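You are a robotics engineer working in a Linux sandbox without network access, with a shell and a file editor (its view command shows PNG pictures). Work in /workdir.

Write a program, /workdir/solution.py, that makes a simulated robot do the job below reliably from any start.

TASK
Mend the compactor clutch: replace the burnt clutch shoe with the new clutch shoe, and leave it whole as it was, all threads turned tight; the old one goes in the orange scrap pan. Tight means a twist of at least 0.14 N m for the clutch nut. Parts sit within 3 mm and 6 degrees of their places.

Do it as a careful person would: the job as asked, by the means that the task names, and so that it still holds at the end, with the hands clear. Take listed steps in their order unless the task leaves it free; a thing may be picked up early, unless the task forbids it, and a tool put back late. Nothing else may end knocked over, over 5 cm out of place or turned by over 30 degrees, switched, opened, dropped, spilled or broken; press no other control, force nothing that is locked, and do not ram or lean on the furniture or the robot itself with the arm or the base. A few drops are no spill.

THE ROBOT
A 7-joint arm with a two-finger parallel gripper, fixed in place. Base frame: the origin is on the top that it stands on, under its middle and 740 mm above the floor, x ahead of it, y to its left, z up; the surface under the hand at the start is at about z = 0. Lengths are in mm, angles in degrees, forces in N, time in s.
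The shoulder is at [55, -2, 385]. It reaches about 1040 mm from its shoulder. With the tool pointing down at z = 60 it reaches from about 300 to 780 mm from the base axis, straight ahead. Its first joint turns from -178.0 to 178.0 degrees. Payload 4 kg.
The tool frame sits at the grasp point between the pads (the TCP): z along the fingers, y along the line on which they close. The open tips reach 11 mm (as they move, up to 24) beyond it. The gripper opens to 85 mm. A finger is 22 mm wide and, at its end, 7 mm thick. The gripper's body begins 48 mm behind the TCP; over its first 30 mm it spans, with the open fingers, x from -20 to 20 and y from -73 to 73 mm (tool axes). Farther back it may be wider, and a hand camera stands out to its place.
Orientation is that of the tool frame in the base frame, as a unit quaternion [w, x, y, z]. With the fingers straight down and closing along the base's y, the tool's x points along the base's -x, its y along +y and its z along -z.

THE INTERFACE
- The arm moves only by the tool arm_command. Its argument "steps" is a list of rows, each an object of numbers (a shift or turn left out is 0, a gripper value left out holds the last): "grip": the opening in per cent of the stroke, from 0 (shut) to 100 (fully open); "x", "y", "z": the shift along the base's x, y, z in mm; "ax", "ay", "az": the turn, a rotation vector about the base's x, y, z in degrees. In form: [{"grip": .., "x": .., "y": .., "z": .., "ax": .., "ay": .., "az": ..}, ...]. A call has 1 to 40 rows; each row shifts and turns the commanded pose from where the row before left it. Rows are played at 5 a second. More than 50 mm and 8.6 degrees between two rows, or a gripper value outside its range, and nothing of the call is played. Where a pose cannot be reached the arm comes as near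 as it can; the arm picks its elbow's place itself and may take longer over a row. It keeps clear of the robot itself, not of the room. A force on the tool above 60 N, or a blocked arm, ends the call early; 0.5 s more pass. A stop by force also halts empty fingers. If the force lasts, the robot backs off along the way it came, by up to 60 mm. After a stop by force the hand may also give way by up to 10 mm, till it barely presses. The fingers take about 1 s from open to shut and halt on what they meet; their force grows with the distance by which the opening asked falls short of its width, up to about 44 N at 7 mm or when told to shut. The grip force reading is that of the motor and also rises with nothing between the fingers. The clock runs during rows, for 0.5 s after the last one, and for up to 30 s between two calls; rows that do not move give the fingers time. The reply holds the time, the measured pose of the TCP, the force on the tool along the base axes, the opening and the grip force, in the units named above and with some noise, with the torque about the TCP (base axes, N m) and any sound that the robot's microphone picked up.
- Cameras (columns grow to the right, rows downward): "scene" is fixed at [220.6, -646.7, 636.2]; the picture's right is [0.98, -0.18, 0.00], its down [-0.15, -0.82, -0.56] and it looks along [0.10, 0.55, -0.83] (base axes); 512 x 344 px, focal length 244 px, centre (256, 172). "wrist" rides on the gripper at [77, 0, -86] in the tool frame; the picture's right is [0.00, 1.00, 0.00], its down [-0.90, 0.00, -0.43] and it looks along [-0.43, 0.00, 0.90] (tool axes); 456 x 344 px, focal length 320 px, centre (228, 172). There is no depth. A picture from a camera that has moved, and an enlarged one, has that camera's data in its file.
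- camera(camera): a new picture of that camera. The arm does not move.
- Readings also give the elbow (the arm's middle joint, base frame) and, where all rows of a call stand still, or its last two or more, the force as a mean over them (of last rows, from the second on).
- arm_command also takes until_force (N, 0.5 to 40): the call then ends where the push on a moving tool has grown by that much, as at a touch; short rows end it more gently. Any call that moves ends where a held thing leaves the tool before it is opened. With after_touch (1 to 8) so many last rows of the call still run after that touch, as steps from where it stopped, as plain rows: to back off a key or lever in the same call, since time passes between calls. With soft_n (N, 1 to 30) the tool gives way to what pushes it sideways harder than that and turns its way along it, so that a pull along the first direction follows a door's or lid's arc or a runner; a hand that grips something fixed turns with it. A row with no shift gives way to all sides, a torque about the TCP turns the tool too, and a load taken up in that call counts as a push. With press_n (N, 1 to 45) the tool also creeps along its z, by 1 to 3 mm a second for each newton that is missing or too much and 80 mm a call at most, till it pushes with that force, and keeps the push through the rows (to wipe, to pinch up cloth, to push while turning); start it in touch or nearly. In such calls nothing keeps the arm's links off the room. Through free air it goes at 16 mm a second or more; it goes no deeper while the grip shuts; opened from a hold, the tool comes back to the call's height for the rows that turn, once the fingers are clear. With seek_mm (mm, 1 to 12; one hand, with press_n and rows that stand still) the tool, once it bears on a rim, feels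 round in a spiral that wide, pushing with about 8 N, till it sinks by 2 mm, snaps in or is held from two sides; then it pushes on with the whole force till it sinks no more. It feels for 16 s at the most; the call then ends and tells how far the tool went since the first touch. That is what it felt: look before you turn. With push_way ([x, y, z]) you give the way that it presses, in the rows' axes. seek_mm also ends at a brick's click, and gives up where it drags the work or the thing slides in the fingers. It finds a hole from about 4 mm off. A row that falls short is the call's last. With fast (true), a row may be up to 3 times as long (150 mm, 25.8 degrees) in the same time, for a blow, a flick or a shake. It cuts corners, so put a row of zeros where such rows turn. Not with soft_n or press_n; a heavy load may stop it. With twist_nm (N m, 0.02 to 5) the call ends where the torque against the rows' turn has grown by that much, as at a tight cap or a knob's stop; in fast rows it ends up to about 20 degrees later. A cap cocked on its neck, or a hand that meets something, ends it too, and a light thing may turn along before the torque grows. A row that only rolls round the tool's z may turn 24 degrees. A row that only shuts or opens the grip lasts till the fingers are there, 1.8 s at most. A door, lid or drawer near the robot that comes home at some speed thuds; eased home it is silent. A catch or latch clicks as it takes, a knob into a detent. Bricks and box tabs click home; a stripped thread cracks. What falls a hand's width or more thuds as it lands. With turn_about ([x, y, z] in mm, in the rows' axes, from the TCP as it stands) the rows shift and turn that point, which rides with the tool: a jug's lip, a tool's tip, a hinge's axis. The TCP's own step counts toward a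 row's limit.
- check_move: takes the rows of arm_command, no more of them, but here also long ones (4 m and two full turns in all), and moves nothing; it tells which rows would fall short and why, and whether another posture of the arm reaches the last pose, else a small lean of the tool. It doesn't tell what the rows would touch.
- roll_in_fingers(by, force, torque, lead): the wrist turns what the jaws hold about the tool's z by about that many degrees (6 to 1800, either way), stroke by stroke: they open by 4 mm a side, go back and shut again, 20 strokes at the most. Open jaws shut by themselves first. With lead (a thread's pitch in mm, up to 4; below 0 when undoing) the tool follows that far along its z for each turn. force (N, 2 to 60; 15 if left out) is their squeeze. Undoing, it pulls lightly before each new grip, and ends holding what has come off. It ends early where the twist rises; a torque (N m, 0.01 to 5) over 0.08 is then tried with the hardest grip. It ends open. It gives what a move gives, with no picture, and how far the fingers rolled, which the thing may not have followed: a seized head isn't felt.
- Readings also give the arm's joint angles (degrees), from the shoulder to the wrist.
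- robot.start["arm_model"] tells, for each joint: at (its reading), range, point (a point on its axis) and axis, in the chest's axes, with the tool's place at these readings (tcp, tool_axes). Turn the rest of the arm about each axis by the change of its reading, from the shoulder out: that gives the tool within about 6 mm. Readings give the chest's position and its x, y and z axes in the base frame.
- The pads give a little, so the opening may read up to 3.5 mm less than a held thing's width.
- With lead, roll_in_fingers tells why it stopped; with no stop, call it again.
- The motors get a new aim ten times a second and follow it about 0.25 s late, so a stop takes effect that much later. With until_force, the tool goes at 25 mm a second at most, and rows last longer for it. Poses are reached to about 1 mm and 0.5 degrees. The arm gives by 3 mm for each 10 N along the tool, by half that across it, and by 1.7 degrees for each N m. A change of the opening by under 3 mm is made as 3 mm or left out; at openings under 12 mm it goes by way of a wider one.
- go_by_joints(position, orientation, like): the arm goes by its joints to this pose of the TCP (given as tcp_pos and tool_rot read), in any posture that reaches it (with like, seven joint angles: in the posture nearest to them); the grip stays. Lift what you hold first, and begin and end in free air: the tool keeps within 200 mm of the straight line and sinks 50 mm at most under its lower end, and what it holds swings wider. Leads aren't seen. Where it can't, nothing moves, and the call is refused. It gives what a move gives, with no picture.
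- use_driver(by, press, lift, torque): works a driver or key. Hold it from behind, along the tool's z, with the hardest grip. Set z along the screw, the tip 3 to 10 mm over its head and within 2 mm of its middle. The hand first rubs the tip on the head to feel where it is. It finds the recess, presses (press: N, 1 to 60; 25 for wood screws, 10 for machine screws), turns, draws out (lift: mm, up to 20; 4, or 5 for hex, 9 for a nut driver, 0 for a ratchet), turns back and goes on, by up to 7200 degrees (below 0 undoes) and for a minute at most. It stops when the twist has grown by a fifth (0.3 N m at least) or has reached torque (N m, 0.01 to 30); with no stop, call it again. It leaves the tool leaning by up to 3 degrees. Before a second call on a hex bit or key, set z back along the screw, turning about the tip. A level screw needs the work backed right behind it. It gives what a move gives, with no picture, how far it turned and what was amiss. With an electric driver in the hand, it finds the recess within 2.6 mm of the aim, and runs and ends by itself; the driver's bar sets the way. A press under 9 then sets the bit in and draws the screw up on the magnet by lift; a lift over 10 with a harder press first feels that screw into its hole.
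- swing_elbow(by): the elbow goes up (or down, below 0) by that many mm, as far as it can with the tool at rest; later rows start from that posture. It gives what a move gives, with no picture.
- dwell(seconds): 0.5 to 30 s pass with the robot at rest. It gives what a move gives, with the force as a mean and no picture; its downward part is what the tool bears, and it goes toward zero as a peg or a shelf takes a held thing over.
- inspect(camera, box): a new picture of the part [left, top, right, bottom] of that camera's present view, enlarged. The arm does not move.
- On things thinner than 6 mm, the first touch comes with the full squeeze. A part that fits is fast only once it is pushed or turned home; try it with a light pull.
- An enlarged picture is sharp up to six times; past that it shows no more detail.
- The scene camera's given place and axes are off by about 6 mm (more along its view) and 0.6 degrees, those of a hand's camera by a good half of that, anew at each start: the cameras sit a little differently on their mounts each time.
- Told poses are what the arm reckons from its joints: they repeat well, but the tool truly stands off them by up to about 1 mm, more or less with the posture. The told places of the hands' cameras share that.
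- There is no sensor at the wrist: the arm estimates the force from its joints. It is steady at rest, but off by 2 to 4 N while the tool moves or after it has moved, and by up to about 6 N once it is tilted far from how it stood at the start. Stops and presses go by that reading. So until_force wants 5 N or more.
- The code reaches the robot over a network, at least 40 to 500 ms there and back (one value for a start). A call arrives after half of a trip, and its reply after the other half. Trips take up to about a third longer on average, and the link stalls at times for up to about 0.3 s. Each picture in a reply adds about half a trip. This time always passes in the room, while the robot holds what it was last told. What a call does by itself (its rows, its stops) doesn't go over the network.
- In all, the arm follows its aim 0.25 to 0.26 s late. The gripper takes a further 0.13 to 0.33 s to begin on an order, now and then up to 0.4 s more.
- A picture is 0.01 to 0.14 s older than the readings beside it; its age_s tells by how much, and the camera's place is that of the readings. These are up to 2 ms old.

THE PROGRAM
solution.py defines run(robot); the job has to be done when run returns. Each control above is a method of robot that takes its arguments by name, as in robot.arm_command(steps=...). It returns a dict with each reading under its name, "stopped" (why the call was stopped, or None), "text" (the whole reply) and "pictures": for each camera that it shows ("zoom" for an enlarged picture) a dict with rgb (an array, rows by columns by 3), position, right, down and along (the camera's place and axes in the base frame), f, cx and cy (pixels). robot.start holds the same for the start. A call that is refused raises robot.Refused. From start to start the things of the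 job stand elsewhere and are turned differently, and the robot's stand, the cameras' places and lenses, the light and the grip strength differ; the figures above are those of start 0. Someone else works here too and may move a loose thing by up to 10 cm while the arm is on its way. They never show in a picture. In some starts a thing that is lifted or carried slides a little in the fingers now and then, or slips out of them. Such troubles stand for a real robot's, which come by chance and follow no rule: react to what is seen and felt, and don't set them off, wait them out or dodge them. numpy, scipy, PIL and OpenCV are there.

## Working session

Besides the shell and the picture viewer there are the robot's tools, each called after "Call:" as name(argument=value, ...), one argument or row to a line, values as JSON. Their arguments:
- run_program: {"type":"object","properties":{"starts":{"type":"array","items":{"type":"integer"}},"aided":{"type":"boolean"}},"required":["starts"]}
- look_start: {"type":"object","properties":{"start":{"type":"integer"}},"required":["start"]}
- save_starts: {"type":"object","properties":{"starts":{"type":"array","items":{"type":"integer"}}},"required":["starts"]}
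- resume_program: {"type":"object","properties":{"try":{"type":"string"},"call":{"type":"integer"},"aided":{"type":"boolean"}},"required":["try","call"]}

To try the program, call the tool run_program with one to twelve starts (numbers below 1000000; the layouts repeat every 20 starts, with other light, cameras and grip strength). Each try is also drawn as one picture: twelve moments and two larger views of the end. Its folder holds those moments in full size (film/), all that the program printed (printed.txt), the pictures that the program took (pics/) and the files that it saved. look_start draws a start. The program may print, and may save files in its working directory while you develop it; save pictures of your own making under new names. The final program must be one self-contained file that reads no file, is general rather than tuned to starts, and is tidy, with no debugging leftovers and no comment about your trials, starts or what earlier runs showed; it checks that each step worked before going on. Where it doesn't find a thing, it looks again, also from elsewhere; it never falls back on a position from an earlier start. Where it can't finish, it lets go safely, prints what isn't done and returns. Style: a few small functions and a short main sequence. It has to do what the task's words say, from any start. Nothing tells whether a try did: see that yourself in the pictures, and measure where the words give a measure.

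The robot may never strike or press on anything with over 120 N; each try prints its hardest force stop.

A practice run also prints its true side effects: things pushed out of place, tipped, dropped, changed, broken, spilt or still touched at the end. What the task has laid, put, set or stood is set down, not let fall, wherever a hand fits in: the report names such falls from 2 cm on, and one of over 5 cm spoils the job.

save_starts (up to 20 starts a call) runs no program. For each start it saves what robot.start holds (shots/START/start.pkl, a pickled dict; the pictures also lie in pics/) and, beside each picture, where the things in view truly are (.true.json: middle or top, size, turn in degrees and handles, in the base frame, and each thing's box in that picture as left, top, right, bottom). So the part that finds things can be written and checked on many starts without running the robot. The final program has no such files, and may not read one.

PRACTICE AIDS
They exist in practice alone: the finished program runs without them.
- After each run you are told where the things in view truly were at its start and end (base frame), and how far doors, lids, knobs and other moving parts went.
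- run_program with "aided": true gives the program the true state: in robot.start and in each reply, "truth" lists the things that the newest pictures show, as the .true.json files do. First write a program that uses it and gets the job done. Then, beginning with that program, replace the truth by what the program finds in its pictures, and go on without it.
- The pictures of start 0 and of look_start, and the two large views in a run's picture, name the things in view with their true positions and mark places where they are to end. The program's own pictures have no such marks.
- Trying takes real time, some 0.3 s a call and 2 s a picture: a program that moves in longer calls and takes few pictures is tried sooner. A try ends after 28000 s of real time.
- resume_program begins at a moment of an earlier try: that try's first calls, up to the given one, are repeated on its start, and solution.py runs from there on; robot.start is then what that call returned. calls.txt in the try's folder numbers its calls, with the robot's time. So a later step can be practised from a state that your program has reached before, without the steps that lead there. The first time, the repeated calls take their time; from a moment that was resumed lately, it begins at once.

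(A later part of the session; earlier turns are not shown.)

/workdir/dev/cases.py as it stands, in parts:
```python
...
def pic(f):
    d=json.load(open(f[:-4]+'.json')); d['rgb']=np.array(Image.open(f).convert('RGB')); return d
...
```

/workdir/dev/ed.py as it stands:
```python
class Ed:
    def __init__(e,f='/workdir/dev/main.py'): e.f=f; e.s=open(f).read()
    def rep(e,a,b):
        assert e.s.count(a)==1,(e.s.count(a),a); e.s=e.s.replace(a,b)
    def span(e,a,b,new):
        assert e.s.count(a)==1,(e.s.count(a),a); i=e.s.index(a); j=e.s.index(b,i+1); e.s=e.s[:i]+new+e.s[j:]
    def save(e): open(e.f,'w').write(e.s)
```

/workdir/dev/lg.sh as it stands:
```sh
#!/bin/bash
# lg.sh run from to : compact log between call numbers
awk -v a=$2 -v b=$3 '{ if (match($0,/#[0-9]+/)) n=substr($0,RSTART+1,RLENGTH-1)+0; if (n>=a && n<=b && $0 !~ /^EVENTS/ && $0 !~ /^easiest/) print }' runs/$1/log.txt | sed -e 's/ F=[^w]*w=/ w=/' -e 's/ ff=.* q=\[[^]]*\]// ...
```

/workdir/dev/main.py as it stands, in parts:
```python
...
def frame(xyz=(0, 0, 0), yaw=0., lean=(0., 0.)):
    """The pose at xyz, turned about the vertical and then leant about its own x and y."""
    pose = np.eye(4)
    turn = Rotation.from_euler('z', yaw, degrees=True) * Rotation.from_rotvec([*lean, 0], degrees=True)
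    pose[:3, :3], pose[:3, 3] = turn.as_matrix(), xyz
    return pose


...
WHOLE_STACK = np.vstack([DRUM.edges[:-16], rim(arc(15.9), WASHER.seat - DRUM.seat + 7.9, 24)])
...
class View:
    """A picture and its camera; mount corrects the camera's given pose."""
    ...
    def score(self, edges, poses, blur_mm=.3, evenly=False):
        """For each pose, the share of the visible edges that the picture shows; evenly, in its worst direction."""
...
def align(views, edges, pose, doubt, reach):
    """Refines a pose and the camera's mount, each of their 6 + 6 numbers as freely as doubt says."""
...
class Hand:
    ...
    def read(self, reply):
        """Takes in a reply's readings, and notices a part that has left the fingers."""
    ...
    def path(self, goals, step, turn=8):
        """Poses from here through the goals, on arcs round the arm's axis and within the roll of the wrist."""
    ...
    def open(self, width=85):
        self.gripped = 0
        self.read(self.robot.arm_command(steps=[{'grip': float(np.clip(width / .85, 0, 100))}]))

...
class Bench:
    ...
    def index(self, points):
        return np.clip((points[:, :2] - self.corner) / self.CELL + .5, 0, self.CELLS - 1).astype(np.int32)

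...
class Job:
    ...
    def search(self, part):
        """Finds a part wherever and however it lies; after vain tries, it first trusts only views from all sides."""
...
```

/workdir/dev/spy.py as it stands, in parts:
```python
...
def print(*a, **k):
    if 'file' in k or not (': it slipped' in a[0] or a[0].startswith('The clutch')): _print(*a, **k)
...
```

Call:
run_program(
  starts=[49,50,51,52,55,56,57,59,63,73,74,78],
  aided=true,
)

```text
start 49: the program ran to its end; ended at 767 s after 255 calls; force stops 0; side effects: none; picture: runs/034_start49/film.png
truly, at the start (base frame, mm): clutch shoe middle [426.0, -126.0, 9.0], turned -156.0 degrees; clutch drum middle [361.0, -346.0, 71.0], turned 135.0 degrees; thick clutch washer middle [361.0, -346.0, 100.0], turned 135.0 degrees; clutch nut middle [361.0, -346.0, 109.0], turned 135.0 degrees; orange scrap pan top [184.0, -198.0, 4.0], turned 135.0 degrees; clutch leaflet middle [134.0, -459.0, 133.0], turned 140.0 degrees; orange scrap pan middle [184.0, -198.0, 15.0], turned 135.0 degrees
truly, at the end (base frame, mm): clutch drum middle [361.0, -347.0, 71.0], turned 135.0 degrees; thick clutch washer middle [361.0, -347.0, 100.0], turned 136.0 degrees; clutch nut middle [361.0, -346.0, 109.0], turned 34.0 degrees; burnt clutch shoe middle [178.0, -209.0, 13.0], turned -106.0 degrees; orange scrap pan top [184.0, -198.0, 4.0], turned 135.0 degrees; clutch leaflet middle [134.0, -459.0, 133.0], turned 140.0 degrees; orange scrap pan middle [184.0, -198.0, 15.0], turned 135.0 degrees
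 cpu 27

start 50: the program ran to its end; ended at 910 s after 282 calls; force stops 0; side effects: none; picture: runs/034_start50/film.png
truly, at the start (base frame, mm): clutch shoe middle [456.0, 283.0, 9.0], turned 67.0 degrees; clutch drum middle [500.0, 190.0, 71.0], turned 0.0 degrees; thick clutch washer middle [500.0, 190.0, 100.0], turned 0.0 degrees; clutch nut middle [500.0, 190.0, 109.0], turned 0.0 degrees; orange scrap pan top [730.0, 210.0, 4.0], turned 0.0 degrees; orange scrap pan middle [730.0, 210.0, 15.0], turned 0.0 degrees; clutch leaflet middle [567.0, 429.0, 133.0], turned 1.0 degrees
truly, at the end (base frame, mm): clutch drum middle [500.0, 190.0, 71.0], turned 1.0 degrees; thick clutch washer middle [501.0, 191.0, 100.0], turned 1.0 degrees; clutch nut middle [500.0, 190.0, 109.0], turned 118.0 degrees; burnt clutch shoe middle [702.0, 208.0, 13.0], turned -150.0 degrees; orange scrap pan top [730.0, 210.0, 4.0], turned 0.0 degrees; clutch leaflet middle [567.0, 429.0, 133.0], turned 1.0 degrees; orange scrap pan middle [730.0, 210.0, 15.0], turned 0.0 degrees
new shoe: something is in the way of the fingers
#134 new shoe grip w76 o85 t0 c1.0; #142 found new shoe +4 t0; #147 new shoe grip w28 o40 t0 c6.0 cpu 28

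start 51: the program ran to its end; ended at 784 s after 249 calls; force stops 0; side effects: none; picture: runs/034_start51/film.png
truly, at the start (base frame, mm): clutch shoe middle [605.0, 32.0, 9.0], turned 56.0 degrees; clutch drum middle [500.0, 190.0, 71.0], turned 0.0 degrees; thick clutch washer middle [500.0, 190.0, 100.0], turned 0.0 degrees; clutch nut middle [500.0, 190.0, 109.0], turned 0.0 degrees; orange scrap pan top [730.0, 210.0, 4.0], turned 0.0 degrees; clutch leaflet middle [537.0, 406.0, 133.0], turned -1.0 degrees; orange scrap pan middle [730.0, 210.0, 15.0], turned 0.0 degrees
truly, at the end (base frame, mm): clutch drum middle [500.0, 191.0, 71.0], turned 0.0 degrees; thick clutch washer middle [501.0, 190.0, 100.0], turned 1.0 degrees; clutch nut middle [500.0, 190.0, 109.0], turned 119.0 degrees; burnt clutch shoe middle [702.0, 211.0, 13.0], turned -150.0 degrees; orange scrap pan top [730.0, 210.0, 4.0], turned 0.0 degrees; clutch leaflet middle [537.0, 406.0, 133.0], turned -1.0 degrees; orange scrap pan middle [730.0, 210.0, 15.0], turned 0.0 degrees
#195 drum lower 14.9; #215 washer lower 19.3 cpu 24

start 52: the program ran to its end; ended at 760 s after 269 calls; force stops 0; side effects: none; picture: runs/034_start52/film.png
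truly, at the start (base frame, mm): clutch shoe middle [251.0, -240.0, 9.0], turned 115.0 degrees; clutch drum middle [255.0, -453.0, 71.0], turned 135.0 degrees; thick clutch washer middle [255.0, -453.0, 100.0], turned 135.0 degrees; orange scrap pan top [78.0, -304.0, 4.0], turned 135.0 degrees
truly, at the end (base frame, mm): clutch drum middle [255.0, -453.0, 71.0], turned 135.0 degrees; thick clutch washer middle [255.0, -453.0, 100.0], turned 134.0 degrees; clutch nut middle [255.0, -453.0, 109.0], turned 43.0 degrees; burnt clutch shoe middle [76.0, -306.0, 13.0], turned -105.0 degrees; orange scrap pan top [78.0, -304.0, 4.0], turned 135.0 degrees; clutch leaflet middle [5.0, -579.0, 133.0], turned 139.0 degrees; orange scrap pan middle [78.0, -304.0, 15.0], turned 135.0 degrees
#87 drum hold [-0.1 -1.2 -5.6] y-0 t0.0 True; #134 new shoe grip w28 o40 t0 c4.0 cpu 26

start 55: the program ran to its end; ended at 773 s after 248 calls; force stops 0; side effects: none; picture: runs/034_start55/film.png
truly, at the start (base frame, mm): clutch shoe middle [586.0, 61.0, 9.0], turned 57.0 degrees; clutch drum middle [500.0, 190.0, 71.0], turned 0.0 degrees; thick clutch washer middle [500.0, 190.0, 100.0], turned 0.0 degrees; clutch nut middle [500.0, 190.0, 109.0], turned 0.0 degrees; orange scrap pan top [730.0, 210.0, 4.0], turned 0.0 degrees
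truly, at the end (base frame, mm): clutch drum middle [500.0, 191.0, 71.0], turned 1.0 degrees; thick clutch washer middle [501.0, 191.0, 100.0], turned 2.0 degrees; clutch nut middle [500.0, 190.0, 109.0], turned 121.0 degrees; burnt clutch shoe middle [704.0, 214.0, 13.0], turned 151.0 degrees; orange scrap pan top [730.0, 210.0, 4.0], turned 0.0 degrees; clutch leaflet middle [417.0, 425.0, 133.0], turned 9.0 degrees; orange scrap pan middle [730.0, 210.0, 15.0], turned 0.0 degrees
#73 washer lower 3.0 cpu 24

start 56: the program ran to its end; ended at 810 s after 255 calls; force stops 0; side effects: none; picture: runs/034_start56/film.png
truly, at the start (base frame, mm): clutch shoe middle [307.0, -210.0, 9.0], turned -145.0 degrees; clutch drum middle [219.0, -417.0, 71.0], turned 135.0 degrees; thick clutch washer middle [219.0, -417.0, 100.0], turned 135.0 degrees; clutch nut middle [219.0, -417.0, 109.0], turned 135.0 degrees; orange scrap pan top [42.0, -269.0, 4.0], turned 135.0 degrees
truly, at the end (base frame, mm): clutch drum middle [220.0, -417.0, 71.0], turned 135.0 degrees; thick clutch washer middle [219.0, -418.0, 100.0], turned 134.0 degrees; clutch nut middle [219.0, -417.0, 109.0], turned 25.0 degrees; burnt clutch shoe middle [39.0, -273.0, 13.0], turned -106.0 degrees; orange scrap pan top [42.0, -269.0, 4.0], turned 135.0 degrees; clutch leaflet middle [-37.0, -552.0, 133.0], turned 129.0 degrees; orange scrap pan middle [42.0, -269.0, 15.0], turned 135.0 degrees
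 cpu 26

start 57: the program ran to its end; ended at 847 s after 248 calls; force stops 0; side effects: none; picture: runs/034_start57/film.png
truly, at the start (base frame, mm): clutch shoe middle [509.0, 357.0, 9.0], turned 158.0 degrees; clutch drum middle [290.0, 417.0, 71.0], turned 45.0 degrees; thick clutch washer middle [290.0, 417.0, 100.0], turned 45.0 degrees; clutch nut middle [290.0, 417.0, 109.0], turned 45.0 degrees; orange scrap pan top [438.0, 594.0, 4.0], turned 45.0 degrees
truly, at the end (base frame, mm): clutch drum middle [290.0, 417.0, 71.0], turned 40.0 degrees; thick clutch washer middle [291.0, 418.0, 100.0], turned 44.0 degrees; clutch nut middle [290.0, 417.0, 109.0], turned 156.0 degrees; burnt clutch shoe middle [424.0, 576.0, 13.0], turned -164.0 degrees; orange scrap pan top [438.0, 594.0, 4.0], turned 45.0 degrees; clutch leaflet middle [156.0, 592.0, 133.0], turned 39.0 degrees; orange scrap pan middle [438.0, 594.0, 15.0], turned 45.0 degrees
#53 nut hold [-1.3  0.8 -4.4] y-0 t0.0 True; #87 drum hold [-1.1  1.7 -3.4] y-0 t0.0 True cpu 23

start 59: the program ran to its end; ended at 780 s after 273 calls; force stops 0; side effects: none; picture: runs/034_start59/film.png
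truly, at the start (base frame, mm): clutch shoe middle [668.0, -140.0, 9.0], turned -35.0 degrees; clutch drum middle [500.0, 90.0, 71.0], turned 0.0 degrees; thick clutch washer middle [500.0, 90.0, 100.0], turned 0.0 degrees; clutch nut middle [500.0, 90.0, 109.0], turned 0.0 degrees; orange scrap pan top [730.0, 110.0, 4.0], turned 0.0 degrees
truly, at the end (base frame, mm): clutch drum middle [500.0, 90.0, 71.0], turned -16.0 degrees; thick clutch washer middle [500.0, 91.0, 100.0], turned 18.0 degrees; clutch nut middle [500.0, 90.0, 109.0], turned 123.0 degrees; burnt clutch shoe middle [707.0, 114.0, 13.0], turned 150.0 degrees; orange scrap pan top [730.0, 110.0, 4.0], turned 0.0 degrees; clutch leaflet middle [412.0, 298.0, 133.0], turned -6.0 degrees; orange scrap pan middle [730.0, 110.0, 15.0], turned 0.0 degrees
drum: the drum has moved
#183 found drum +3 t0; #219 SLIP z=99; #220 found washer +4 t0 cpu 29

start 63: the program ran to its end; ended at 35 s after 19 calls; force stops 0; side effects: none; picture: runs/034_start63/film.png
truly, at the start (base frame, mm): clutch shoe middle [198.0, -207.0, 9.0], turned -81.0 degrees; clutch drum middle [184.0, -453.0, 71.0], turned 135.0 degrees; thick clutch washer middle [184.0, -453.0, 100.0], turned 135.0 degrees; clutch nut middle [184.0, -453.0, 109.0], turned 135.0 degrees; orange scrap pan top [7.0, -304.0, 4.0], turned 135.0 degrees
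truly, at the end (base frame, mm): clutch shoe middle [198.0, -207.0, 9.0], turned -81.0 degrees; clutch drum middle [184.0, -453.0, 71.0], turned 135.0 degrees; thick clutch washer middle [184.0, -453.0, 100.0], turned 135.0 degrees; clutch nut middle [184.0, -453.0, 109.0], turned 135.0 degrees; orange scrap pan top [7.0, -304.0, 4.0], turned 135.0 degrees; clutch leaflet middle [-21.0, -606.0, 133.0], turned 128.0 degrees; orange scrap pan middle [7.0, -304.0, 15.0], turned 135.0 degrees
Stopped: the clutch does not look as expected. Not done: measure it, survey the bench, take off the nut, take off the washer, take off the drum, take off the keeper plate, find the burnt shoe, scrap it, fit the new shoe, fit the keeper plate, fit the drum, fit the washer, tighten the nut.
 cpu 1

start 73: the program ran to its end; ended at 751 s after 248 calls; force stops 0; side effects: none; picture: runs/034_start73/film.png
truly, at the start (base frame, mm): clutch shoe middle [268.0, -210.0, 9.0], turned 98.0 degrees; clutch drum middle [255.0, -382.0, 71.0], turned 135.0 degrees; thick clutch washer middle [255.0, -382.0, 100.0], turned 135.0 degrees; clutch nut middle [255.0, -382.0, 109.0], turned 135.0 degrees; orange scrap pan top [78.0, -233.0, 4.0], turned 135.0 degrees
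truly, at the end (base frame, mm): clutch drum middle [254.0, -382.0, 71.0], turned 136.0 degrees; thick clutch washer middle [255.0, -383.0, 100.0], turned 135.0 degrees; clutch nut middle [255.0, -382.0, 109.0], turned 17.0 degrees; burnt clutch shoe middle [95.0, -257.0, 13.0], turned -75.0 degrees; orange scrap pan top [78.0, -233.0, 4.0], turned 135.0 degrees; clutch leaflet middle [37.0, -495.0, 133.0], turned 131.0 degrees; orange scrap pan middle [78.0, -233.0, 15.0], turned 135.0 degrees
 cpu 23

start 74: the program ran to its end; ended at 770 s after 248 calls; force stops 0; side effects: none; picture: runs/034_start74/film.png
truly, at the start (base frame, mm): clutch shoe middle [330.0, -229.0, 9.0], turned 41.0 degrees; clutch drum middle [255.0, -382.0, 71.0], turned 135.0 degrees; thick clutch washer middle [255.0, -382.0, 100.0], turned 135.0 degrees; clutch nut middle [255.0, -382.0, 109.0], turned 135.0 degrees; orange scrap pan top [78.0, -233.0, 4.0], turned 135.0 degrees; clutch leaflet middle [102.0, -561.0, 133.0], turned 135.0 degrees; orange scrap pan middle [78.0, -233.0, 15.0], turned 135.0 degrees
truly, at the end (base frame, mm): clutch drum middle [254.0, -382.0, 71.0], turned 136.0 degrees; thick clutch washer middle [254.0, -382.0, 100.0], turned 136.0 degrees; clutch nut middle [255.0, -382.0, 109.0], turned 31.0 degrees; burnt clutch shoe middle [95.0, -255.0, 13.0], turned -75.0 degrees; orange scrap pan top [78.0, -233.0, 4.0], turned 135.0 degrees; clutch leaflet middle [102.0, -561.0, 133.0], turned 135.0 degrees; orange scrap pan middle [78.0, -233.0, 15.0], turned 135.0 degrees
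 cpu 24

start 78: the program ran to its end; ended at 934 s after 281 calls; force stops 0; side effects: none; picture: runs/034_start78/film.png
truly, at the start (base frame, mm): clutch shoe middle [194.0, -239.0, 9.0], turned -79.0 degrees; clutch drum middle [184.0, -382.0, 71.0], turned 135.0 degrees; thick clutch washer middle [184.0, -382.0, 100.0], turned 135.0 degrees; clutch nut middle [184.0, -382.0, 109.0], turned 135.0 degrees; orange scrap pan top [7.0, -233.0, 4.0], turned 135.0 degrees; clutch leaflet middle [65.0, -567.0, 133.0], turned 131.0 degrees
truly, at the end (base frame, mm): clutch drum middle [184.0, -382.0, 71.0], turned 134.0 degrees; thick clutch washer middle [184.0, -383.0, 100.0], turned 135.0 degrees; clutch nut middle [184.0, -382.0, 109.0], turned -14.0 degrees; burnt clutch shoe middle [-6.0, -248.0, 13.0], turned -105.0 degrees; orange scrap pan top [7.0, -233.0, 4.0], turned 135.0 degrees; clutch leaflet middle [65.0, -567.0, 133.0], turned 131.0 degrees; orange scrap pan middle [7.0, -233.0, 15.0], turned 135.0 degrees
nut: the nut has moved
#53 nut hold [-4.5 -0.2 -0.4] y0 t0.0 True; #125 burnt shoe hold [-2.   2.2 -1.6] y-0 t0.0 True; #238 STOP the grip shut on nothing z=144; #241 found nut +10 t0 cpu 28
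```

```bash
cd /workdir; cat runs/034_start63/log.txt | cut -c1-220; ls runs/034_start63/pics | head -30
```

```text
find_clutch 
  #2 see drum [ 182.8 -462.2   47.3] y0 t0.0 d=[0.8 1.8 2.3] score 0.85  TRUE [184.0, -453.0, 71.0] foot 45.0 y135.0 t0
    #3 arm_ t=6 [183.1, -462.9, 400.6] roll=-0 lean=[0. 0.] F=[2.2, -1.7, -1.0] w=85.2 ff=0 q=[-63  24  18  78  -8  80   7]  
  #5 see drum [ 184.3 -443.4   44. ] y0 t0.0 d=[ 2.3  2.6 -1. ] score 0.96  TRUE [184.0, -453.0, 71.0] foot 45.0 y135.0 t0
calibrate 
    #6 go_b t=9 [183.7, -462.6, 400.7] roll=-0 lean=[0. 0.] F=[-0.3, 2.2, -1.4] w=85.2 ff=0 q=[-75  24   0  77   0  79   0]  
    #7 arm_ t=11 [183.9, -443.2, 279.7] roll=0 lean=[0.  0.3] F=[0.1, -0.1, 1.4] w=85.2 ff=0 q=[-74  28   0  95   0  58   1]  
    #9 arm_ t=15 [183.5, -443.8, 164.8] roll=-120 lean=[-0.2 -0.3] F=[1.2, 0.1, 0.4] w=85.2 ff=0 q=[-56  40  29 103 -26  44 -96]  
    #11 arm_ t=18 [184.5, -443.0, 164.5] roll=-60 lean=[0.  0.1] F=[0.7, -0.5, 0.4] w=85.2 ff=0 q=[-66  38  13 103 -12  40 -49]  
    #13 arm_ t=23 [184.0, -443.3, 164.6] roll=60 lean=[ 0.4 -0.1] F=[1.2, 0.2, -0.2] w=85.2 ff=0 q=[-88  40 -21 101  20  42  43]  
    #15 arm_ t=26 [184.7, -443.3, 165.4] roll=120 lean=[-0.1 -0.2] F=[-0.1, -0.2, -1.0] w=85.2 ff=0 q=[-98  44 -37 101  35  47  90]  
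    #17 arm_ t=31 [184.1, -442.8, 165.2] roll=-0 lean=[-0.1  0.2] F=[0.8, 0.1, 0.9] w=85.2 ff=0 q=[-77  38  -4 102   4  40  -4]  
withdraw 
    #19 arm_ t=34 [184.1, -443.0, 300.2] roll=-0 lean=[-0.1  0.1] F=[-0.7, 0.4, -1.8] w=85.2 ff=0 q=[-78  26  -6  93   3  61  -3]  
EVENTS 
000_scene.json
000_scene.png
000_wrist.json
000_wrist.png
001_scene.json
001_scene.png
002_zoom.json
002_zoom.png
005_wrist.json
005_wrist.png
006_zoom.json
006_zoom.png
010_zoom.json
010_zoom.png
012_zoom.json
012_zoom.png
015_zoom.json
015_zoom.png
018_zoom.json
018_zoom.png
020_zoom.json
020_zoom.png
023_zoom.json
023_zoom.png
```

```bash
cd /workdir; dev/lg.sh 034_start78 228 256 200; echo; dev/lg.sh 034_start50 133 152 200
```

```text
 #228 arm_* t=633 [268.1, -297.9, 25.8] roll=114 w=30.9 
 #229 arm_ t=634 [268.2, -297.9, 25.8] roll=114 w=18.9 
screw_on nut
 #231 arm_ t=639 [268.1, -297.7, 156.7] roll=114 w=18.9 
 #232 arm_ t=641 [184.8, -381.5, 155.6] roll=75 w=18.9 
 #233 arm_* t=642 [185.2, -380.7, 152.2] roll=75 w=18.9 
check_hold nut
 #234 see nut [ 184.5 -381.2 124.8] y3 t0.4 d=[-0.6 -0.4 -0.9] score 0.81 TRUE [187.0, -381.0, 132.0] foot 126.0 y33.0 t0
 hold [-0.6 -0.3 -0.9] y0 t0.0 True
 #235 arm_* t=645 [185.3, -381.2, 152.1] roll=75 w=18.9 
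insert nut
lower nut
 #236 arm_* t=646 [184.6, -380.0, 147.5] roll=75 w=18.9 
 #237 arm_* t=649 [185.6, -381.7, 142.9] roll=75 w=18.9 STOP:stopped in row 10: touch 
 lowered gap 0.5 True
 lowered gap 0.5 True
 #238 roll t=674 [184.1, -385.3, 143.9] roll=-35 w=0.0 STOP:the grip shut on nothing ['fingers rolled: 290.0', 'strokes: 2']
 #239 arm_ t=675 [183.9, -384.9, 143.9] roll=-35 w=30.9 
 #240 arm_ t=677 [183.4, -384.9, 155.4] roll=-35 w=30.9 
 #241 see nut [ 180. -386.9 112.1] y-81 t0.0 d=[-4. -2.2 -4.4] score 0.31 TRUE [194.0, -529.0, 5.0] foot 0.0 y-167.0 t0
LOST in screw_on the nut has moved
search nut
 #242 arm_ t=680 [183.4, -385.0, 155.4] roll=-35 w=85.2 
 #244 see nut [ 95.5 -375.6 4.8] y12 t0.0 d=[-5.3 1.4 -3.2] score 0.37 TRUE [194.0, -529.0, 5.0] foot 0.0 y-167.0 t0
 #245 see nut [ 186.4 -377.1 101.1] y49 t0.0 d=[ 1.6 3.9 -2.9] score 0.32 TRUE [194.0, -529.0, 5.0] foot 0.0 y-167.0 t0
 #246 see nut [ 128.5 -358.4 74.3] y34 t0.0 d=[ 1.7 2.6 -2.6] score 0.11 TRUE [194.0, -529.0, 5.0] foot 0.0 y-167.0 t0
 #247 see nut [ 232.5 -400.8 72. ] y43 t0.0 d=[ 1.7 -3.8 -4.8] score 0.11 TRUE [194.0, -529.0, 5.0] foot 0.0 y-167.0 t0
 #248 arm_ t=687 [184.0, -384.7, 300.1] roll=-35 w=85.2 
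 #249 arm_ t=691 [103.5, -343.8, 299.9] roll=-124 w=85.2 
 #251 see nut [ 194.3 -531.7 -0.7] y43 t0.0 d=[ 1.5 -0.7 -0.7] score 0.92 TRUE [194.0, -529.0, 5.0] foot 0.0 y-167.0 t0
pick nut
 grip [ 0. 0. 26.5] y0 t0.0 19 31 True 0.0
 #253 arm_ t=701 [193.4, -531.3, 300.2] roll=118 w=85.2 
 #254 arm_ t=703 [194.6, -531.3, 155.0] roll=118 w=85.2 
 #255 arm_ t=705 [194.5, -531.4, 155.5] roll=118 w=30.9 
 #256 see nut [ 192.9 -530.9 -0.9] y43 t0.0 d=[-1.1 0.3 -0.9] score 0.93 TRUE [194.0, -529.0, 5.0] foot 0.0 y-167.0 t0

 #133 see scrap pan [729.1 211.5 -1.1] y0 t0.0 d=[-0.2 1.1 -1.1] score 0.80 TRUE [730.0, 210.0, 15.0] foot 0.0 y0.0 t0
pick new shoe
 grip [ 1. 0. 21.] y180 t0.0 76 85 True 1.0
 #135 arm_ t=458 [440.5, 268.3, 155.6] roll=-149 lean=[2.6 6.8] w=85.1 
 #136 arm_ t=459 [440.6, 268.2, 155.2] roll=-149 lean=[2.6 6.7] w=85.1 
 #137 see new shoe [454.2 280. 0.2] y67 t0.0 d=[-0.2 -0.8 -2.2] score 0.82 fresh 0.87 TRUE [456.0, 283.0, 9.0] foot 0.0 y67.0 t0
 #138 arm_* t=465 [454.9, 281.6, 70.4] roll=-149 w=85.1 
 #139 see new shoe [454.4 280. 0.4] y67 t0.0 d=[0.1 0. 0.4] score 0.83 fresh 0.74 TRUE [456.0, 283.0, 9.0] foot 0.0 y67.0 t0
 #140 arm_* t=469 [455.7, 282.6, 24.3] roll=-148 w=85.1 
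 #141 see new shoe [454.3 280.2 0.1] y67 t0.0 d=[-0.2 -0. 0.1] score 0.83 fresh 0.76 TRUE [456.0, 283.0, 9.0] foot 0.0 y67.0 t0
 #142 arm_* t=471 [455.3, 283.1, 23.7] roll=-149 w=85.1 STOP:stopped in row 1: touch 
LOST in pick something is in the way of the fingers
search new shoe
 #143 arm_ t=475 [455.8, 282.6, 155.5] roll=-149 w=85.1 
 #144 arm_ t=476 [455.6, 282.2, 154.8] roll=-149 w=85.1 
 #146 see new shoe [454. 279.9 0. ] y-113 t0.0 d=[-1.4 -0.7 0. ] score 0.50 fresh 0.47 TRUE [456.0, 283.0, 9.0] foot 0.0 y67.0 t0
 #146 see new shoe [454. 280. 0.1] y67 t0.0 d=[1.1 7.2 0.1] score 0.81 fresh 0.95 TRUE [456.0, 283.0, 9.0] foot 0.0 y67.0 t0
pick new shoe
 grip [ 4. 0. 33.4] y-90 t0.0 28 40 False 6.0
 #148 arm_ t=483 [455.5, 283.5, 155.4] roll=-58 w=85.1 
 #149 arm_ t=484 [455.4, 283.6, 155.5] roll=-59 w=39.9 
 #150 see new shoe [453.9 280. -0.6] y67 t0.0 d=[-0.1 -0. -0.6] score 0.96 fresh 1.02 TRUE [456.0, 283.0, 9.0] foot 0.0 y67.0 t0
 #151 arm_* t=489 [455.4, 283.3, 83.7] roll=-58 w=39.9 
 #152 see new shoe [454.3 279.7 0.1] y67 t0.0 d=[ 0.2 -0.2 0.1] score 0.98 fresh 1.01 TRUE [456.0, 283.0, 9.0] foot 0.0 y67.0 t0
```

```bash
cd /workdir/dev; cat runs 2>/dev/null; sed -n 1,40p cases.py; cat ../runs/034_start63/pics/010_zoom.json; cat > t20.py <<'E'
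import sys,glob,re,numpy as np
rows=[]
for f in sorted(glob.glob('/workdir/runs/03[1-9]_*/log.txt')+glob.glob('/workdir/runs/01[2-6]_*/log.txt')):
    L=open(f).read().split('\n'); base=None; true=None; step=None; roll=None
    num=lambda s:np.array([float(x) for x in re.findall(r'-?\d+\.?\d*',s)])
    for i,l in enumerate(L):
        m=re.search(r'base \[([^\]]*)\]',l)
        if m: base=num(m[1])[:2]
        m=re.search(r'see (drum|nut) \[([^\]]*)\].*TRUE \[([^\]]*)\]',l)
        if m and true is None: true=num(m[3])[:2]
        if l.startswith(('fit ','screw_on','park','scrap','pick')): step=l.split()[0]
        m=re.search(r'roll=(-?\d+)',l)
        if m: roll=int(m[1])
        if l.startswith('check_hold') and step in('fit','screw_on'):
            m=re.search(r'see (.*) \[([^\]]*)\] y.*TRUE \[([^\]]*)\]',L[i+1])
            if m and 'shoe' not in m[1] and base is not None:
                e=(num(m[3])[:2]-true)-(num(m[2])[:2]-base)
                rows.append((f.split('/')[-2],m[1],roll,np.hypot(*e)))
for n in('keeper plate','drum','washer','nut'):
    for lo,hi in((0,25),(25,60),(60,181)):
        v=np.array([r[3] for r in rows if r[1]==n and lo<=abs(r[2])<hi and r[3]<10])
        if len(v): print(n,lo,hi,len(v),'rms %.2f max %.1f'%(np.sqrt((v**2).mean()),v.max()), '>2: %d'%(v>2).sum())
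E
python t20.py
```

```text
"""Search cases from run logs: (name, state, part name, true middle, tilt, [wide picture files])."""
import re, glob, json, pickle, os, numpy as np
from PIL import Image
num=lambda s:np.array([float(x) for x in re.findall(r'-?\d+\.?\d*(?:e[-+]\d+)?',s)]); np.set_printoptions(suppress=True,precision=1)
def pic(f):
    d=json.load(open(f[:-4]+'.json')); d['rgb']=np.array(Image.open(f).convert('RGB')); return d
def cases(runs):
    for r in runs:
        L=open(r+'/log.txt').read().split('\n')
        times=[float(l.split()[1]) for l in open(r+'/calls.txt') if l[0].isdigit() and l.split()[3] in ('camera','inspect')]
        files=sorted(glob.glob(r+'/pics/*.png'),key=lambda f:int(os.path.basename(f).split('_')[0]))[2:]
        if len(files)!=len(times): print('skip',r,len(files),len(times)); continue
        wide=[(t,f) for t,f in zip(times,files) if f.endswith('wrist.png')]
        t=0; n=0; surveyed=False; tsurvey=None; mount=None
        for i,l in enumerate(L):
            m=re.match(r'\s+#(\d+) \S+ t=(\d+)',l)
            if m: n,t=int(m.group(1)),float(m.group(2))
            if l.startswith('  mount'):
                v=num(l); mount=v[:6]; base=v[6:10]; tsurvey=t
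            if l.startswith('pick'): surveyed=True
            if l.startswith('search '):
                name=l[7:]; t1=t; last=None
                for k in L[i+1:]:
                    if re.match(r'(pick|search|withdraw|scrap|fit|park|screw_on|find_burnt)',k): break
                    m=re.match(r'\s+#(\d+) \S+ t=(\d+)',k)
                    if m: t1=float(m.group(2))
                    if ' see '+name in k or ' tumble '+name in k: last=k
                if k.startswith('withdraw') or last is None: continue
                v=num(last[last.index(name):]); tumbled=' tumble ' in last
                st=None
                if surveyed:
                    f=[r+'/state%03d.pkl'%j for j in range(n,n+6) if os.path.exists(r+'/state%03d.pkl'%j)]
                    if not f: continue
                    st=pickle.load(open(f[0],'rb'))
                yield dict(id=r[5:]+'#%d'%n, state=st, name=name, at=v[:3], yaw=None if tumbled else v[3], tilt=v[3] if tumbled else v[4], mount=mount, base=base,
                           pics=[f for tt,f in wide if t+.5<=tt<=t1+1.5], survey=[f for tt,f in wide if tt>tsurvey][:4], last=last)
if __name__=='__main__':
    for c in cases(sorted(glob.glob('runs/031_*'))): print(c['id'],c['name'],c['at'],c['tilt'],len(c['pics']),c['state'] is not None)
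{"position": [205.4, -518.2, 366.3], "right": [-0.9626, -0.2712, 0.001], "down": [-0.2439, 0.8674, 0.4337], "along": [-0.1185, 0.4173, -0.901], "f": 573.0, "cx": 228.0, "cy": 284.9, "age_s": 0.046}keeper plate 0 25 62 rms 0.73 max 1.5 >2: 0
keeper plate 25 60 6 rms 0.79 max 1.4 >2: 0
drum 0 25 65 rms 0.82 max 2.3 >2: 1
drum 25 60 3 rms 1.60 max 2.4 >2: 1
drum 60 181 1 rms 0.41 max 0.4 >2: 0
washer 0 25 53 rms 1.24 max 2.7 >2: 6
washer 25 60 12 rms 1.01 max 2.0 >2: 1
washer 60 181 3 rms 0.59 max 0.7 >2: 0
nut 0 25 35 rms 1.12 max 2.7 >2: 3
nut 25 60 13 rms 0.96 max 2.3 >2: 1
nut 60 181 21 rms 1.59 max 5.2 >2: 2
```

```bash
cd /workdir/dev; grep -n "mount" ../runs/034_start78/log.txt; grep -E "^ *#?23[0-9] |^23[0-9]" ../runs/034_start78/calls.txt | cut -c1-120; python - <<'E'
import glob,os,json
r='/workdir/runs/034_start78'
calls=[(int(l.split()[0]),l.split()[3]) for l in open(r+'/calls.txt') if l[0].isdigit() and l.split()[3] in ('camera','inspect')]
files=sorted(glob.glob(r+'/pics/*.png'),key=lambda f:int(os.path.basename(f).split('_')[0]))[2:]
print([(c,os.path.basename(f)) for c,f in zip(calls,files) if 220<c[0]<245])
E
cat >> t20.py <<'E'
for r in rows:
    if r[1] in('nut','washer') and 1.9<r[3]<10: print(r)
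E
python t20.py | tail -16
```

```text
14:  mount [2.89, -0.88, -3.62, 0.55, 0.17, 0.01] base [ 184.8 -381.     0. ] y134 t0.0
230 634.8 s check_move
231 638.6 s arm_command
232 641.2 s arm_command
233 642.4 s arm_command
234 642.8 s inspect
235 644.6 s arm_command
236 646.0 s arm_command
237 649.0 s arm_command
238 673.5 s roll_in_fingers
239 675.4 s arm_command
[((223, 'inspect'), '251_zoom.png'), ((225, 'inspect'), '253_zoom.png'), ((227, 'inspect'), '255_zoom.png'), ((234, 'inspect'), '263_zoom.png'), ((241, 'inspect'), '271_zoom.png'), ((243, 'camera'), '273_wrist.png'), ((244, 'inspect'), '274_zoom.png')]
nut 25 60 13 rms 0.96 max 2.3 >2: 1
nut 60 181 21 rms 1.59 max 5.2 >2: 2
('014_start2', 'washer', 0, np.float64(2.640075756488804))
('016_start0', 'washer', 0, np.float64(2.376972864800952))
('016_start2', 'washer', 0, np.float64(1.931320791582803))
('016_start2', 'nut', 0, np.float64(2.332380757938114))
('031_start2', 'washer', 0, np.float64(2.69072480941475))
('031_start2', 'nut', -15, np.float64(2.325940669922571))
('032_start29', 'washer', -45, np.float64(2.0248456731316335))
('033_start43', 'washer', 0, np.float64(2.3409399821439183))
('033_start44', 'washer', 0, np.float64(2.147091055358419))
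('033_start44', 'nut', 15, np.float64(2.707397274136221))
('034_start51', 'washer', 0, np.float64(2.5632011235952934))
('034_start51', 'nut', -45, np.float64(2.3409399821439716))
('034_start78', 'nut', 75, np.float64(3.5114099732158945))
('034_start78', 'nut', 105, np.float64(5.185556864985676))
```

```bash
cd /workdir/dev; dev=1; ./lg.sh 2>/dev/null; cd ..; dev/lg.sh 034_start78 256 281 200; sed -n 1,16p runs/034_start78/log.txt | cut -c1-190
```

```text
 #256 see nut [ 192.9 -530.9 -0.9] y43 t0.0 d=[-1.1 0.3 -0.9] score 0.93 TRUE [194.0, -529.0, 5.0] foot 0.0 y-167.0 t0
 #257 arm_* t=710 [193.0, -531.1, 76.4] roll=118 w=30.9 
 #258 see nut [ 192.7 -530.8 -0.9] y43 t0.0 d=[-0.4 -0.1 -0.9] score 0.95 TRUE [194.0, -529.0, 5.0] foot 0.0 y-167.0 t0
 #259 arm_* t=714 [192.6, -530.7, 26.6] roll=118 w=30.9 
 #260 see nut [ 192.6 -530.8 -0.4] y42 t0.0 d=[-0.4 -0.2 -0.4] score 0.94 TRUE [194.0, -529.0, 5.0] foot 0.0 y-167.0 t0
 #261 arm_* t=716 [192.7, -530.4, 26.7] roll=119 w=30.9 
 #262 arm_ t=718 [192.7, -530.3, 26.5] roll=119 w=18.9 
screw_on nut
 #264 arm_ t=722 [192.8, -529.6, 156.3] roll=118 w=18.9 
 #265 arm_ t=724 [185.4, -381.3, 156.6] roll=105 w=18.9 
 #266 arm_* t=725 [184.4, -381.0, 151.2] roll=105 w=18.9 
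check_hold nut
 #267 see nut [ 183.8 -382.3 123. ] y33 t0.2 d=[-0.7 -1.2 -1.7] score 0.82 TRUE [187.0, -380.0, 130.0] foot 125.0 y-177.0 t0
 hold [-1.2 -0.6 -1.7] y-0 t0.0 True
 #268 arm_* t=728 [185.6, -380.2, 153.5] roll=105 w=18.9 
insert nut
lower nut
 #269 arm_* t=729 [184.9, -380.3, 148.0] roll=105 w=18.9 
 #270 arm_* t=732 [185.9, -380.1, 143.8] roll=105 w=18.9 STOP:stopped in row 8: touch 
 lowered gap 0.6 True
 lowered gap 0.6 True
 #271 roll t=797 [183.7, -381.6, 140.3] roll=154 w=29.1 ['fingers rolled: 1030.0', 'strokes: 6']
 #272 see nut [ 183.2 -384.7 110.2] y81 t0.0 d=[-0.8 -3.1 -3.6] score 0.95 TRUE [184.0, -382.0, 116.0] foot 110.0 y-128.0 t0
 #273 arm_* t=800 [183.1, -384.9, 137.1] roll=154 w=29.1 
 #274 roll t=872 [183.9, -381.5, 131.9] roll=143 w=29.1 ['fingers rolled: 910.0', 'strokes: 6']
 #275 see nut [ 182.9 -384.5 105.6] y70 t0.0 d=[-1.2 -3.3 0.2] score 0.90 TRUE [184.0, -382.0, 111.0] foot 106.0 y41.0 t0
 #276 arm_* t=874 [182.1, -384.2, 131.8] roll=143 w=29.1 
 #277 roll t=925 [184.1, -381.8, 130.1] roll=-31 w=29.1 STOP:the twist at the wrist rose to the torque asked for ['fingers rolled: 399.0', 'strokes: 5']
 #278 arm_ t=927 [184.1, -381.7, 130.1] roll=-31 w=32.1 
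 #279 arm_ t=928 [183.6, -381.6, 154.8] roll=-31 w=32.1 
 #280 see nut [ 186.1 -381.2 103.6] y-104 t0.0 d=[2.1 0.8 0.1] score 0.83 TRUE [184.0, -382.0, 109.0] foot 104.0 y-14.0 t0
withdraw 
 #281 arm_ t=933 [183.7, -381.4, 300.5] roll=-31 w=32.1 
find_clutch 
  #2 see drum [ 184.2 -392.7   45.1] y0 t0.0 d=[-3.8 -0.7  0.1] score 0.88  TRUE [184.0, -382.0, 71.0] foot 45.0 y135.0 t0
    #3 arm_ t=5 [183.7, -392.4, 399.8] roll=0 lean=[0. 0.] F=[0.3, -0.1, 2.0] w=85.2 ff=0 q=[-79  15  -8  90   2  75  -2]  
  #5 see drum [ 187.  -373.9   41.9] y0 t0.0 d=[ 5.   0.1 -3.1] score 0.94  TRUE [184.0, -382.0, 71.0] foot 45.0 y135.0 t0
calibrate 
    #6 go_b t=8 [183.9, -392.4, 400.1] roll=-0 lean=[0. 0.] F=[0.4, -0.3, 2.0] w=85.2 ff=0 q=[-79  15  -8  90   2  75  -2]  
    #7 arm_ t=10 [186.4, -374.0, 279.4] roll=0 lean=[-0.2  0.3] F=[1.6, -0.3, 0.9] w=85.2 ff=0 q=[-77  21  -7 107   3  53  -3]  
    #9 arm_ t=14 [187.1, -374.6, 165.2] roll=-120 lean=[ 0.1 -0.3] F=[0.3, 0.8, 2.8] w=85.2 ff=0 q=[-55  34  23 116 -22  35 -99]  
    #11 arm_ t=18 [186.6, -373.3, 165.4] roll=-60 lean=[ 0.  -0.3] F=[1.2, -0.8, 2.1] w=85.2 ff=0 q=[-68  32   5 115  -5  32 -55]  
    #13 arm_ t=22 [186.8, -373.1, 165.4] roll=60 lean=[-0.1  0.3] F=[-1.2, 2.1, 0.3] w=85.2 ff=0 q=[-90  36 -27 114  27  36  34]  
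    #15 arm_ t=25 [186.9, -374.2, 164.0] roll=120 lean=[0.2 0.2] F=[0.7, 0.5, 2.7] w=85.2 ff=0 q=[-100   41  -43  114   43   42   80]  
    #17 arm_ t=30 [186.6, -373.8, 166.2] roll=-0 lean=[ 0.3 -0.1] F=[0.9, -0.9, 0.0] w=85.2 ff=0 q=[-80  33 -12 115  11  33 -11]  
  #19 see nut [ 185.  -380.7  104.2] y-75 t0.0 d=[0.2 0.3 0.2] score 0.89  TRUE [184.0, -382.0, 109.0] foot 104.0 y135.0 t0
  mount [2.89, -0.88, -3.62, 0.55, 0.17, 0.01] base [ 184.8 -381.     0. ] y134 t0.0
survey 
    #20 arm_ t=35 [186.4, -373.5, 400.4] roll=-0 lean=[ 0.3 -0.1] F=[0.2, 0.9, -0.1] w=85.2 ff=0 q=[-84  13 -16  93   4  74  -4]  
```

View /workdir/runs/034_start78/pics/263_zoom.png

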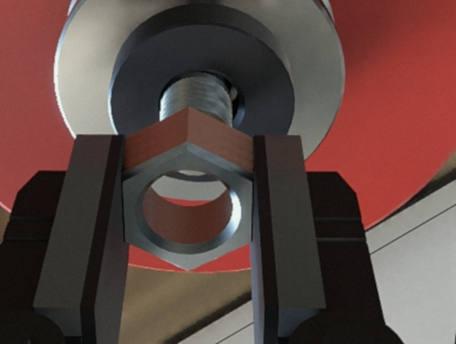

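```bash
cd /workdir/dev; cat > t21.py <<'E'
import sys,glob,re,os,json,pickle,numpy as np
from cases import pic,num
import main as M
from main import *
np.set_printoptions(precision=2,suppress=True,linewidth=200)
def load():
    seen=set()
    for r in sorted(glob.glob('/workdir/runs/0[1-9][0-9]_start*')):
        if not os.path.exists(r+'/log.txt') or not os.path.exists(r+'/calls.txt'): continue
        s=r.split('_')[-1]
        L=open(r+'/log.txt').read().split('\n')
        if s in seen or 'calibrate ' not in L: continue
        k=L.index('calibrate ')
        m=[re.search(r'#(\d+) see drum \[([^\]]*)\].*TRUE \[([^\]]*)\]',l) for l in L[:k]]; m=[x for x in m if x]
        if not m: continue
        calls=[int(l.split()[0]) for l in open(r+'/calls.txt') if l[0].isdigit() and l.split()[3] in ('camera','inspect')]
        files=sorted(glob.glob(r+'/pics/*.png'),key=lambda f:int(os.path.basename(f).split('_')[0]))[2:]
        f=[f for c,f in zip(calls,files) if c>int(m[-1][1])][:6]
        if len(f)<6 or not all('zoom' in x for x in f): continue
        seen.add(s)
        yield r.split('/')[-1],num(m[-1][2])[:2],num(m[-1][3])[:2],f
if __name__=='__main__':
  for name,guess,true,files in load():
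    pics=[pic(f) for f in files]; drum=frame((*guess,45))
    d1,m1=align([View(p) for p in pics],WHOLE_STACK,drum,(5,5,0,0,0,0,3,3,6,.4,.4,.4),5)
    d2,m2=align([View(p) for p in pics],WHOLE_STACK,frame((*true,45)),(5,5,0,0,0,0,3,3,6,.4,.4,.4),8)
    s1=min(View(p,m1).score(WHOLE_STACK,d1[None])[0] for p in pics); s2=min(View(p,m2).score(WHOLE_STACK,d2[None])[0] for p in pics)
    print(name,'g%.1f'%norm(guess-true),'e%.1f s%.2f'%(norm(d1[:2,3]-true),s1),'| e%.1f s%.2f'%(norm(d2[:2,3]-true),s2),m2,'dm %.2f'%norm((m1-m2)*[1,1,1,3,3,3]))
E
python t21.py > /tmp/t21.txt; wc -l /tmp/t21.txt; sort -t g -k2 -n -r /tmp/t21.txt | head -14; awk '$NF>.4' /tmp/t21.txt; python - <<'E'
import re,numpy as np
v=np.array([[float(x) for x in re.search(r'\[(.*)\]',l)[1].split()] for l in open('/tmp/t21.txt')]); print(v.mean(0).round(2),v.std(0).round(2),abs(v).max(0))
E
```

```text
56 /tmp/t21.txt
034_start63 g9.6 e2.7 s0.40 | e0.3 s0.86 [ 2.68 -3.58 -3.79  0.67 -0.03 -0.11] dm 2.51
034_start78 g8.6 e1.3 s0.44 | e1.0 s0.88 [ 4.01 -2.53 -5.24  0.48  0.15 -0.06] dm 2.59
032_start23 g7.3 e0.2 s0.78 | e0.4 s0.78 [-0.44 -1.79 -4.24  0.65  0.02  0.06] dm 0.85
014_start16 g6.8 e2.2 s0.92 | e2.2 s0.92 [ 2.96  2.72 -2.7  -0.11  0.26  0.09] dm 0.08
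014_start1 g6.2 e1.0 s0.87 | e1.0 s0.87 [-0.22  3.33  6.03 -0.05  0.    0.01] dm 0.03
033_start41 g6.0 e2.5 s0.85 | e2.5 s0.85 [ 0.2   1.01  2.67 -0.04 -0.39 -0.19] dm 0.08
014_start11 g6.0 e1.1 s0.84 | e1.1 s0.88 [-1.79 -3.55 -0.23  0.23 -0.19 -0.07] dm 1.01
014_start5 g5.9 e0.9 s0.89 | e0.9 s0.90 [ 1.8   2.21  7.74 -0.17  0.05 -0.01] dm 0.05
032_start33 g5.8 e1.2 s0.90 | e1.2 s0.90 [ 1.66  2.02  4.77 -0.1  -0.4  -0.23] dm 0.14
034_start59 g5.6 e0.9 s0.86 | e0.9 s0.85 [ 2.    2.04  5.51 -0.38  0.02  0.  ] dm 0.19
033_start58 g5.5 e1.1 s0.88 | e1.1 s0.89 [ 0.15 -0.53 -4.19  0.36 -0.29 -0.17] dm 0.33
033_start43 g5.5 e0.5 s0.80 | e0.6 s0.84 [ 2.05 -0.92 -5.48  0.45 -0.02 -0.04] dm 0.82
032_start29 g5.3 e0.8 s0.88 | e0.8 s0.87 [0.46 2.01 4.68 0.01 0.37 0.18] dm 0.10
015_start17 g5.3 e0.7 s0.89 | e0.7 s0.89 [ 0.74  1.53  9.71 -0.12  0.08  0.03] dm 0.12
014_start11 g6.0 e1.1 s0.84 | e1.1 s0.88 [-1.79 -3.55 -0.23  0.23 -0.19 -0.07] dm 1.01
014_start15 g4.1 e1.8 s0.86 | e1.8 s0.84 [ 1.82  0.38 -4.32 -0.22  0.11 -0.09] dm 0.88
014_start3 g2.0 e1.5 s0.85 | e1.4 s0.85 [0.15 0.19 5.32 0.05 0.11 0.04] dm 0.46
032_start20 g4.0 e0.4 s0.79 | e0.4 s0.85 [ 1.56 -3.88  6.37  0.38  0.2   0.02] dm 1.14
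032_start23 g7.3 e0.2 s0.78 | e0.4 s0.78 [-0.44 -1.79 -4.24  0.65  0.02  0.06] dm 0.85
032_start34 g4.9 e1.1 s0.79 | e1.2 s0.83 [-3.42 -2.9   4.98  0.36 -0.1   0.03] dm 0.67
032_start38 g1.5 e1.5 s0.88 | e1.4 s0.87 [-0.19  1.21 -4.13  0.03 -0.13 -0.11] dm 0.62
033_start43 g5.5 e0.5 s0.80 | e0.6 s0.84 [ 2.05 -0.92 -5.48  0.45 -0.02 -0.04] dm 0.82
033_start44 g2.6 e0.4 s0.85 | e0.4 s0.83 [-0.95  0.71 -5.91  0.04  0.23  0.14] dm 0.91
033_start45 g4.4 e1.5 s0.88 | e1.5 s0.87 [ 0.43  0.6   2.88 -0.69  0.04  0.02] dm 0.43
033_start46 g3.8 e0.5 s0.85 | e0.4 s0.84 [-0.56  1.46  3.62 -0.26  0.1   0.06] dm 0.47
033_start53 g3.3 e0.3 s0.85 | e0.3 s0.81 [-2.38  0.46 -3.61 -0.22 -0.2  -0.06] dm 0.54
034_start63 g9.6 e2.7 s0.40 | e0.3 s0.86 [ 2.68 -3.58 -3.79  0.67 -0.03 -0.11] dm 2.51
034_start78 g8.6 e1.3 s0.44 | e1.0 s0.88 [ 4.01 -2.53 -5.24  0.48  0.15 -0.06] dm 2.59
[ 0.17  0.14  0.58  0.05  0.01 -0.  ] [1.92 1.72 4.24 0.25 0.19 0.1 ] [4.01 3.88 9.71 0.69 0.45 0.26]
```

```bash
cd /workdir/dev; cat > t22.py <<'E'
from t21 import *
rng=np.random.default_rng(1)
D=(5,5,0,0,0,0,3,3,6,.4,.4,.4)
def cal(pics,drum,reaches,m0):
    m=m0.copy()
    for reach in reaches:
        drum,dm=align([View(p,m) for p in pics],WHOLE_STACK,drum,D,reach); m=m+dm
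    return drum,m,min(View(p,m).score(WHOLE_STACK,drum[None])[0] for p in pics)
V=[(5,),(10,4),(12,6,3),(8,8,4,2)]
res={v:[] for v in V}
cases=list(load())
cases=[c for c in cases if c[0] in('034_start63','034_start78','032_start20','014_start11','033_start44','014_start15','032_start23','033_start43','015_start17','014_start16','033_start41','033_start53')]
for name,guess,true,files in cases:
    pics=[pic(f) for f in files]
    _,ref,sr=cal(pics,frame((*true,45)),(8,4,2,2),np.zeros(6))
    for trial in range(3):
        m0=np.zeros(6) if trial==0 else ref+rng.normal(size=6)*[2,2,4.3,.25,.2,.1]*np.float64(2)
        g=guess if trial==0 else true+rng.normal(size=2)*7
        for v in V:
            d,m,s=cal(pics,frame((*g,45)),v,m0); res[v].append((norm((m-ref)*[1,1,1,3,3,3]),s-sr,trial))
for v in V:
    a=np.array(res[v]); print(v,'natural max dm %.2f'%a[a[:,2]==0,0].max(),'stress: bad',(a[:,1]<-.1).sum(),'of',len(a),'dm90 %.2f'%np.percentile(a[:,0],90),'max %.1f'%a[:,0].max())
E
time python t22.py
```

```text
(5,) natural max dm 4.17 stress: bad 13 of 36 dm90 8.07 max 20.2
(10, 4) natural max dm 2.11 stress: bad 5 of 36 dm90 4.84 max 16.3
(12, 6, 3) natural max dm 1.20 stress: bad 3 of 36 dm90 1.36 max 16.0
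(8, 8, 4, 2) natural max dm 0.41 stress: bad 3 of 36 dm90 1.41 max 16.0
real	3m39.802s
user	3m31.517s
sys	0m7.985s
```

```bash
cd /workdir/dev; python - <<'E'
from ed import Ed
e=Ed()
e.rep('def align(views, edges, pose, doubt, reach):','def align(views, edges, pose, doubt, reach, rounds=12):')
e.rep('np.geomspace(reach, .25, 12):\n        left','np.geomspace(reach, .25, rounds):\n        left')
e.save()
E
cat > t22.py <<'E'
from t21 import *
rng=np.random.default_rng(1)
D=(5,5,0,0,0,0,3,3,6,.4,.4,.4)
def cal(pics,drum,v,m0):
    drum,dm=align([View(p,m0) for p in pics],WHOLE_STACK,drum,D,*v); m=m0+dm
    return drum,m,min(View(p,m).score(WHOLE_STACK,drum[None])[0] for p in pics)
V=[(6,60),(8,40),(10,60),(15,60)]
res={v:[] for v in V}
cases=list(load())
cases=[c for c in cases if c[0] in('034_start63','034_start78','032_start20','014_start11','033_start44','014_start15','032_start23','033_start43','015_start17','014_start16','033_start41','033_start53')]
for name,guess,true,files in cases:
    pics=[pic(f) for f in files]
    _,ref,sr=cal(pics,frame((*true,45)),(8,100),np.zeros(6))
    for trial in range(3):
        m0=np.zeros(6) if trial==0 else ref+rng.normal(size=6)*[2,2,4.3,.25,.2,.1]*np.float64(2)
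        g=guess if trial==0 else true+rng.normal(size=2)*7
        for v in V:
            d,m,s=cal(pics,frame((*g,45)),v,m0); res[v].append((norm((m-ref)*[1,1,1,3,3,3]),s-sr,trial))
    print(name,ref,'%.2f'%sr)
for v in V:
    a=np.array(res[v]); print(v,'natural max dm %.2f'%a[a[:,2]==0,0].max(),'stress: bad',(a[:,1]<-.1).sum(),'of',len(a),'dm80 %.2f'%np.percentile(a[:,0],80),'max %.1f'%a[:,0].max())
E
time python t22.py
```

```text
014_start11 [-1.84 -4.45 -0.66  0.06 -0.19 -0.  ] 0.91
014_start15 [ 1.85 -0.94 -4.89 -0.48  0.1  -0.01] 0.89
014_start16 [ 2.98  2.57 -2.78 -0.13  0.26  0.09] 0.91
015_start17 [ 0.75  1.32  9.63 -0.16  0.07  0.05] 0.90
032_start20 [ 1.73 -5.05  5.91  0.14  0.15  0.07] 0.89
032_start23 [-0.4  -3.89 -5.54  0.26 -0.    0.04] 0.85
033_start41 [ 0.25  0.8   2.49 -0.07 -0.41 -0.18] 0.85
033_start43 [ 2.37 -2.39 -6.23  0.17 -0.1  -0.04] 0.87
033_start44 [-1.15 -1.37 -7.07 -0.37  0.27  0.19] 0.89
033_start53 [-2.25 -0.61 -3.98 -0.45 -0.25 -0.05] 0.87
034_start63 [ 2.87 -5.05 -4.4   0.39 -0.09 -0.08] 0.88
034_start78 [ 4.21 -3.53 -5.68  0.29  0.1  -0.04] 0.89
(6, 60) natural max dm 0.01 stress: bad 3 of 36 dm80 1.01 max 16.3
(8, 40) natural max dm 0.04 stress: bad 3 of 36 dm80 1.01 max 16.4
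(10, 60) natural max dm 0.01 stress: bad 3 of 36 dm80 1.01 max 16.6
(15, 60) natural max dm 0.01 stress: bad 3 of 36 dm80 1.01 max 16.1
real	4m29.620s
user	4m21.598s
sys	0m7.738s
```

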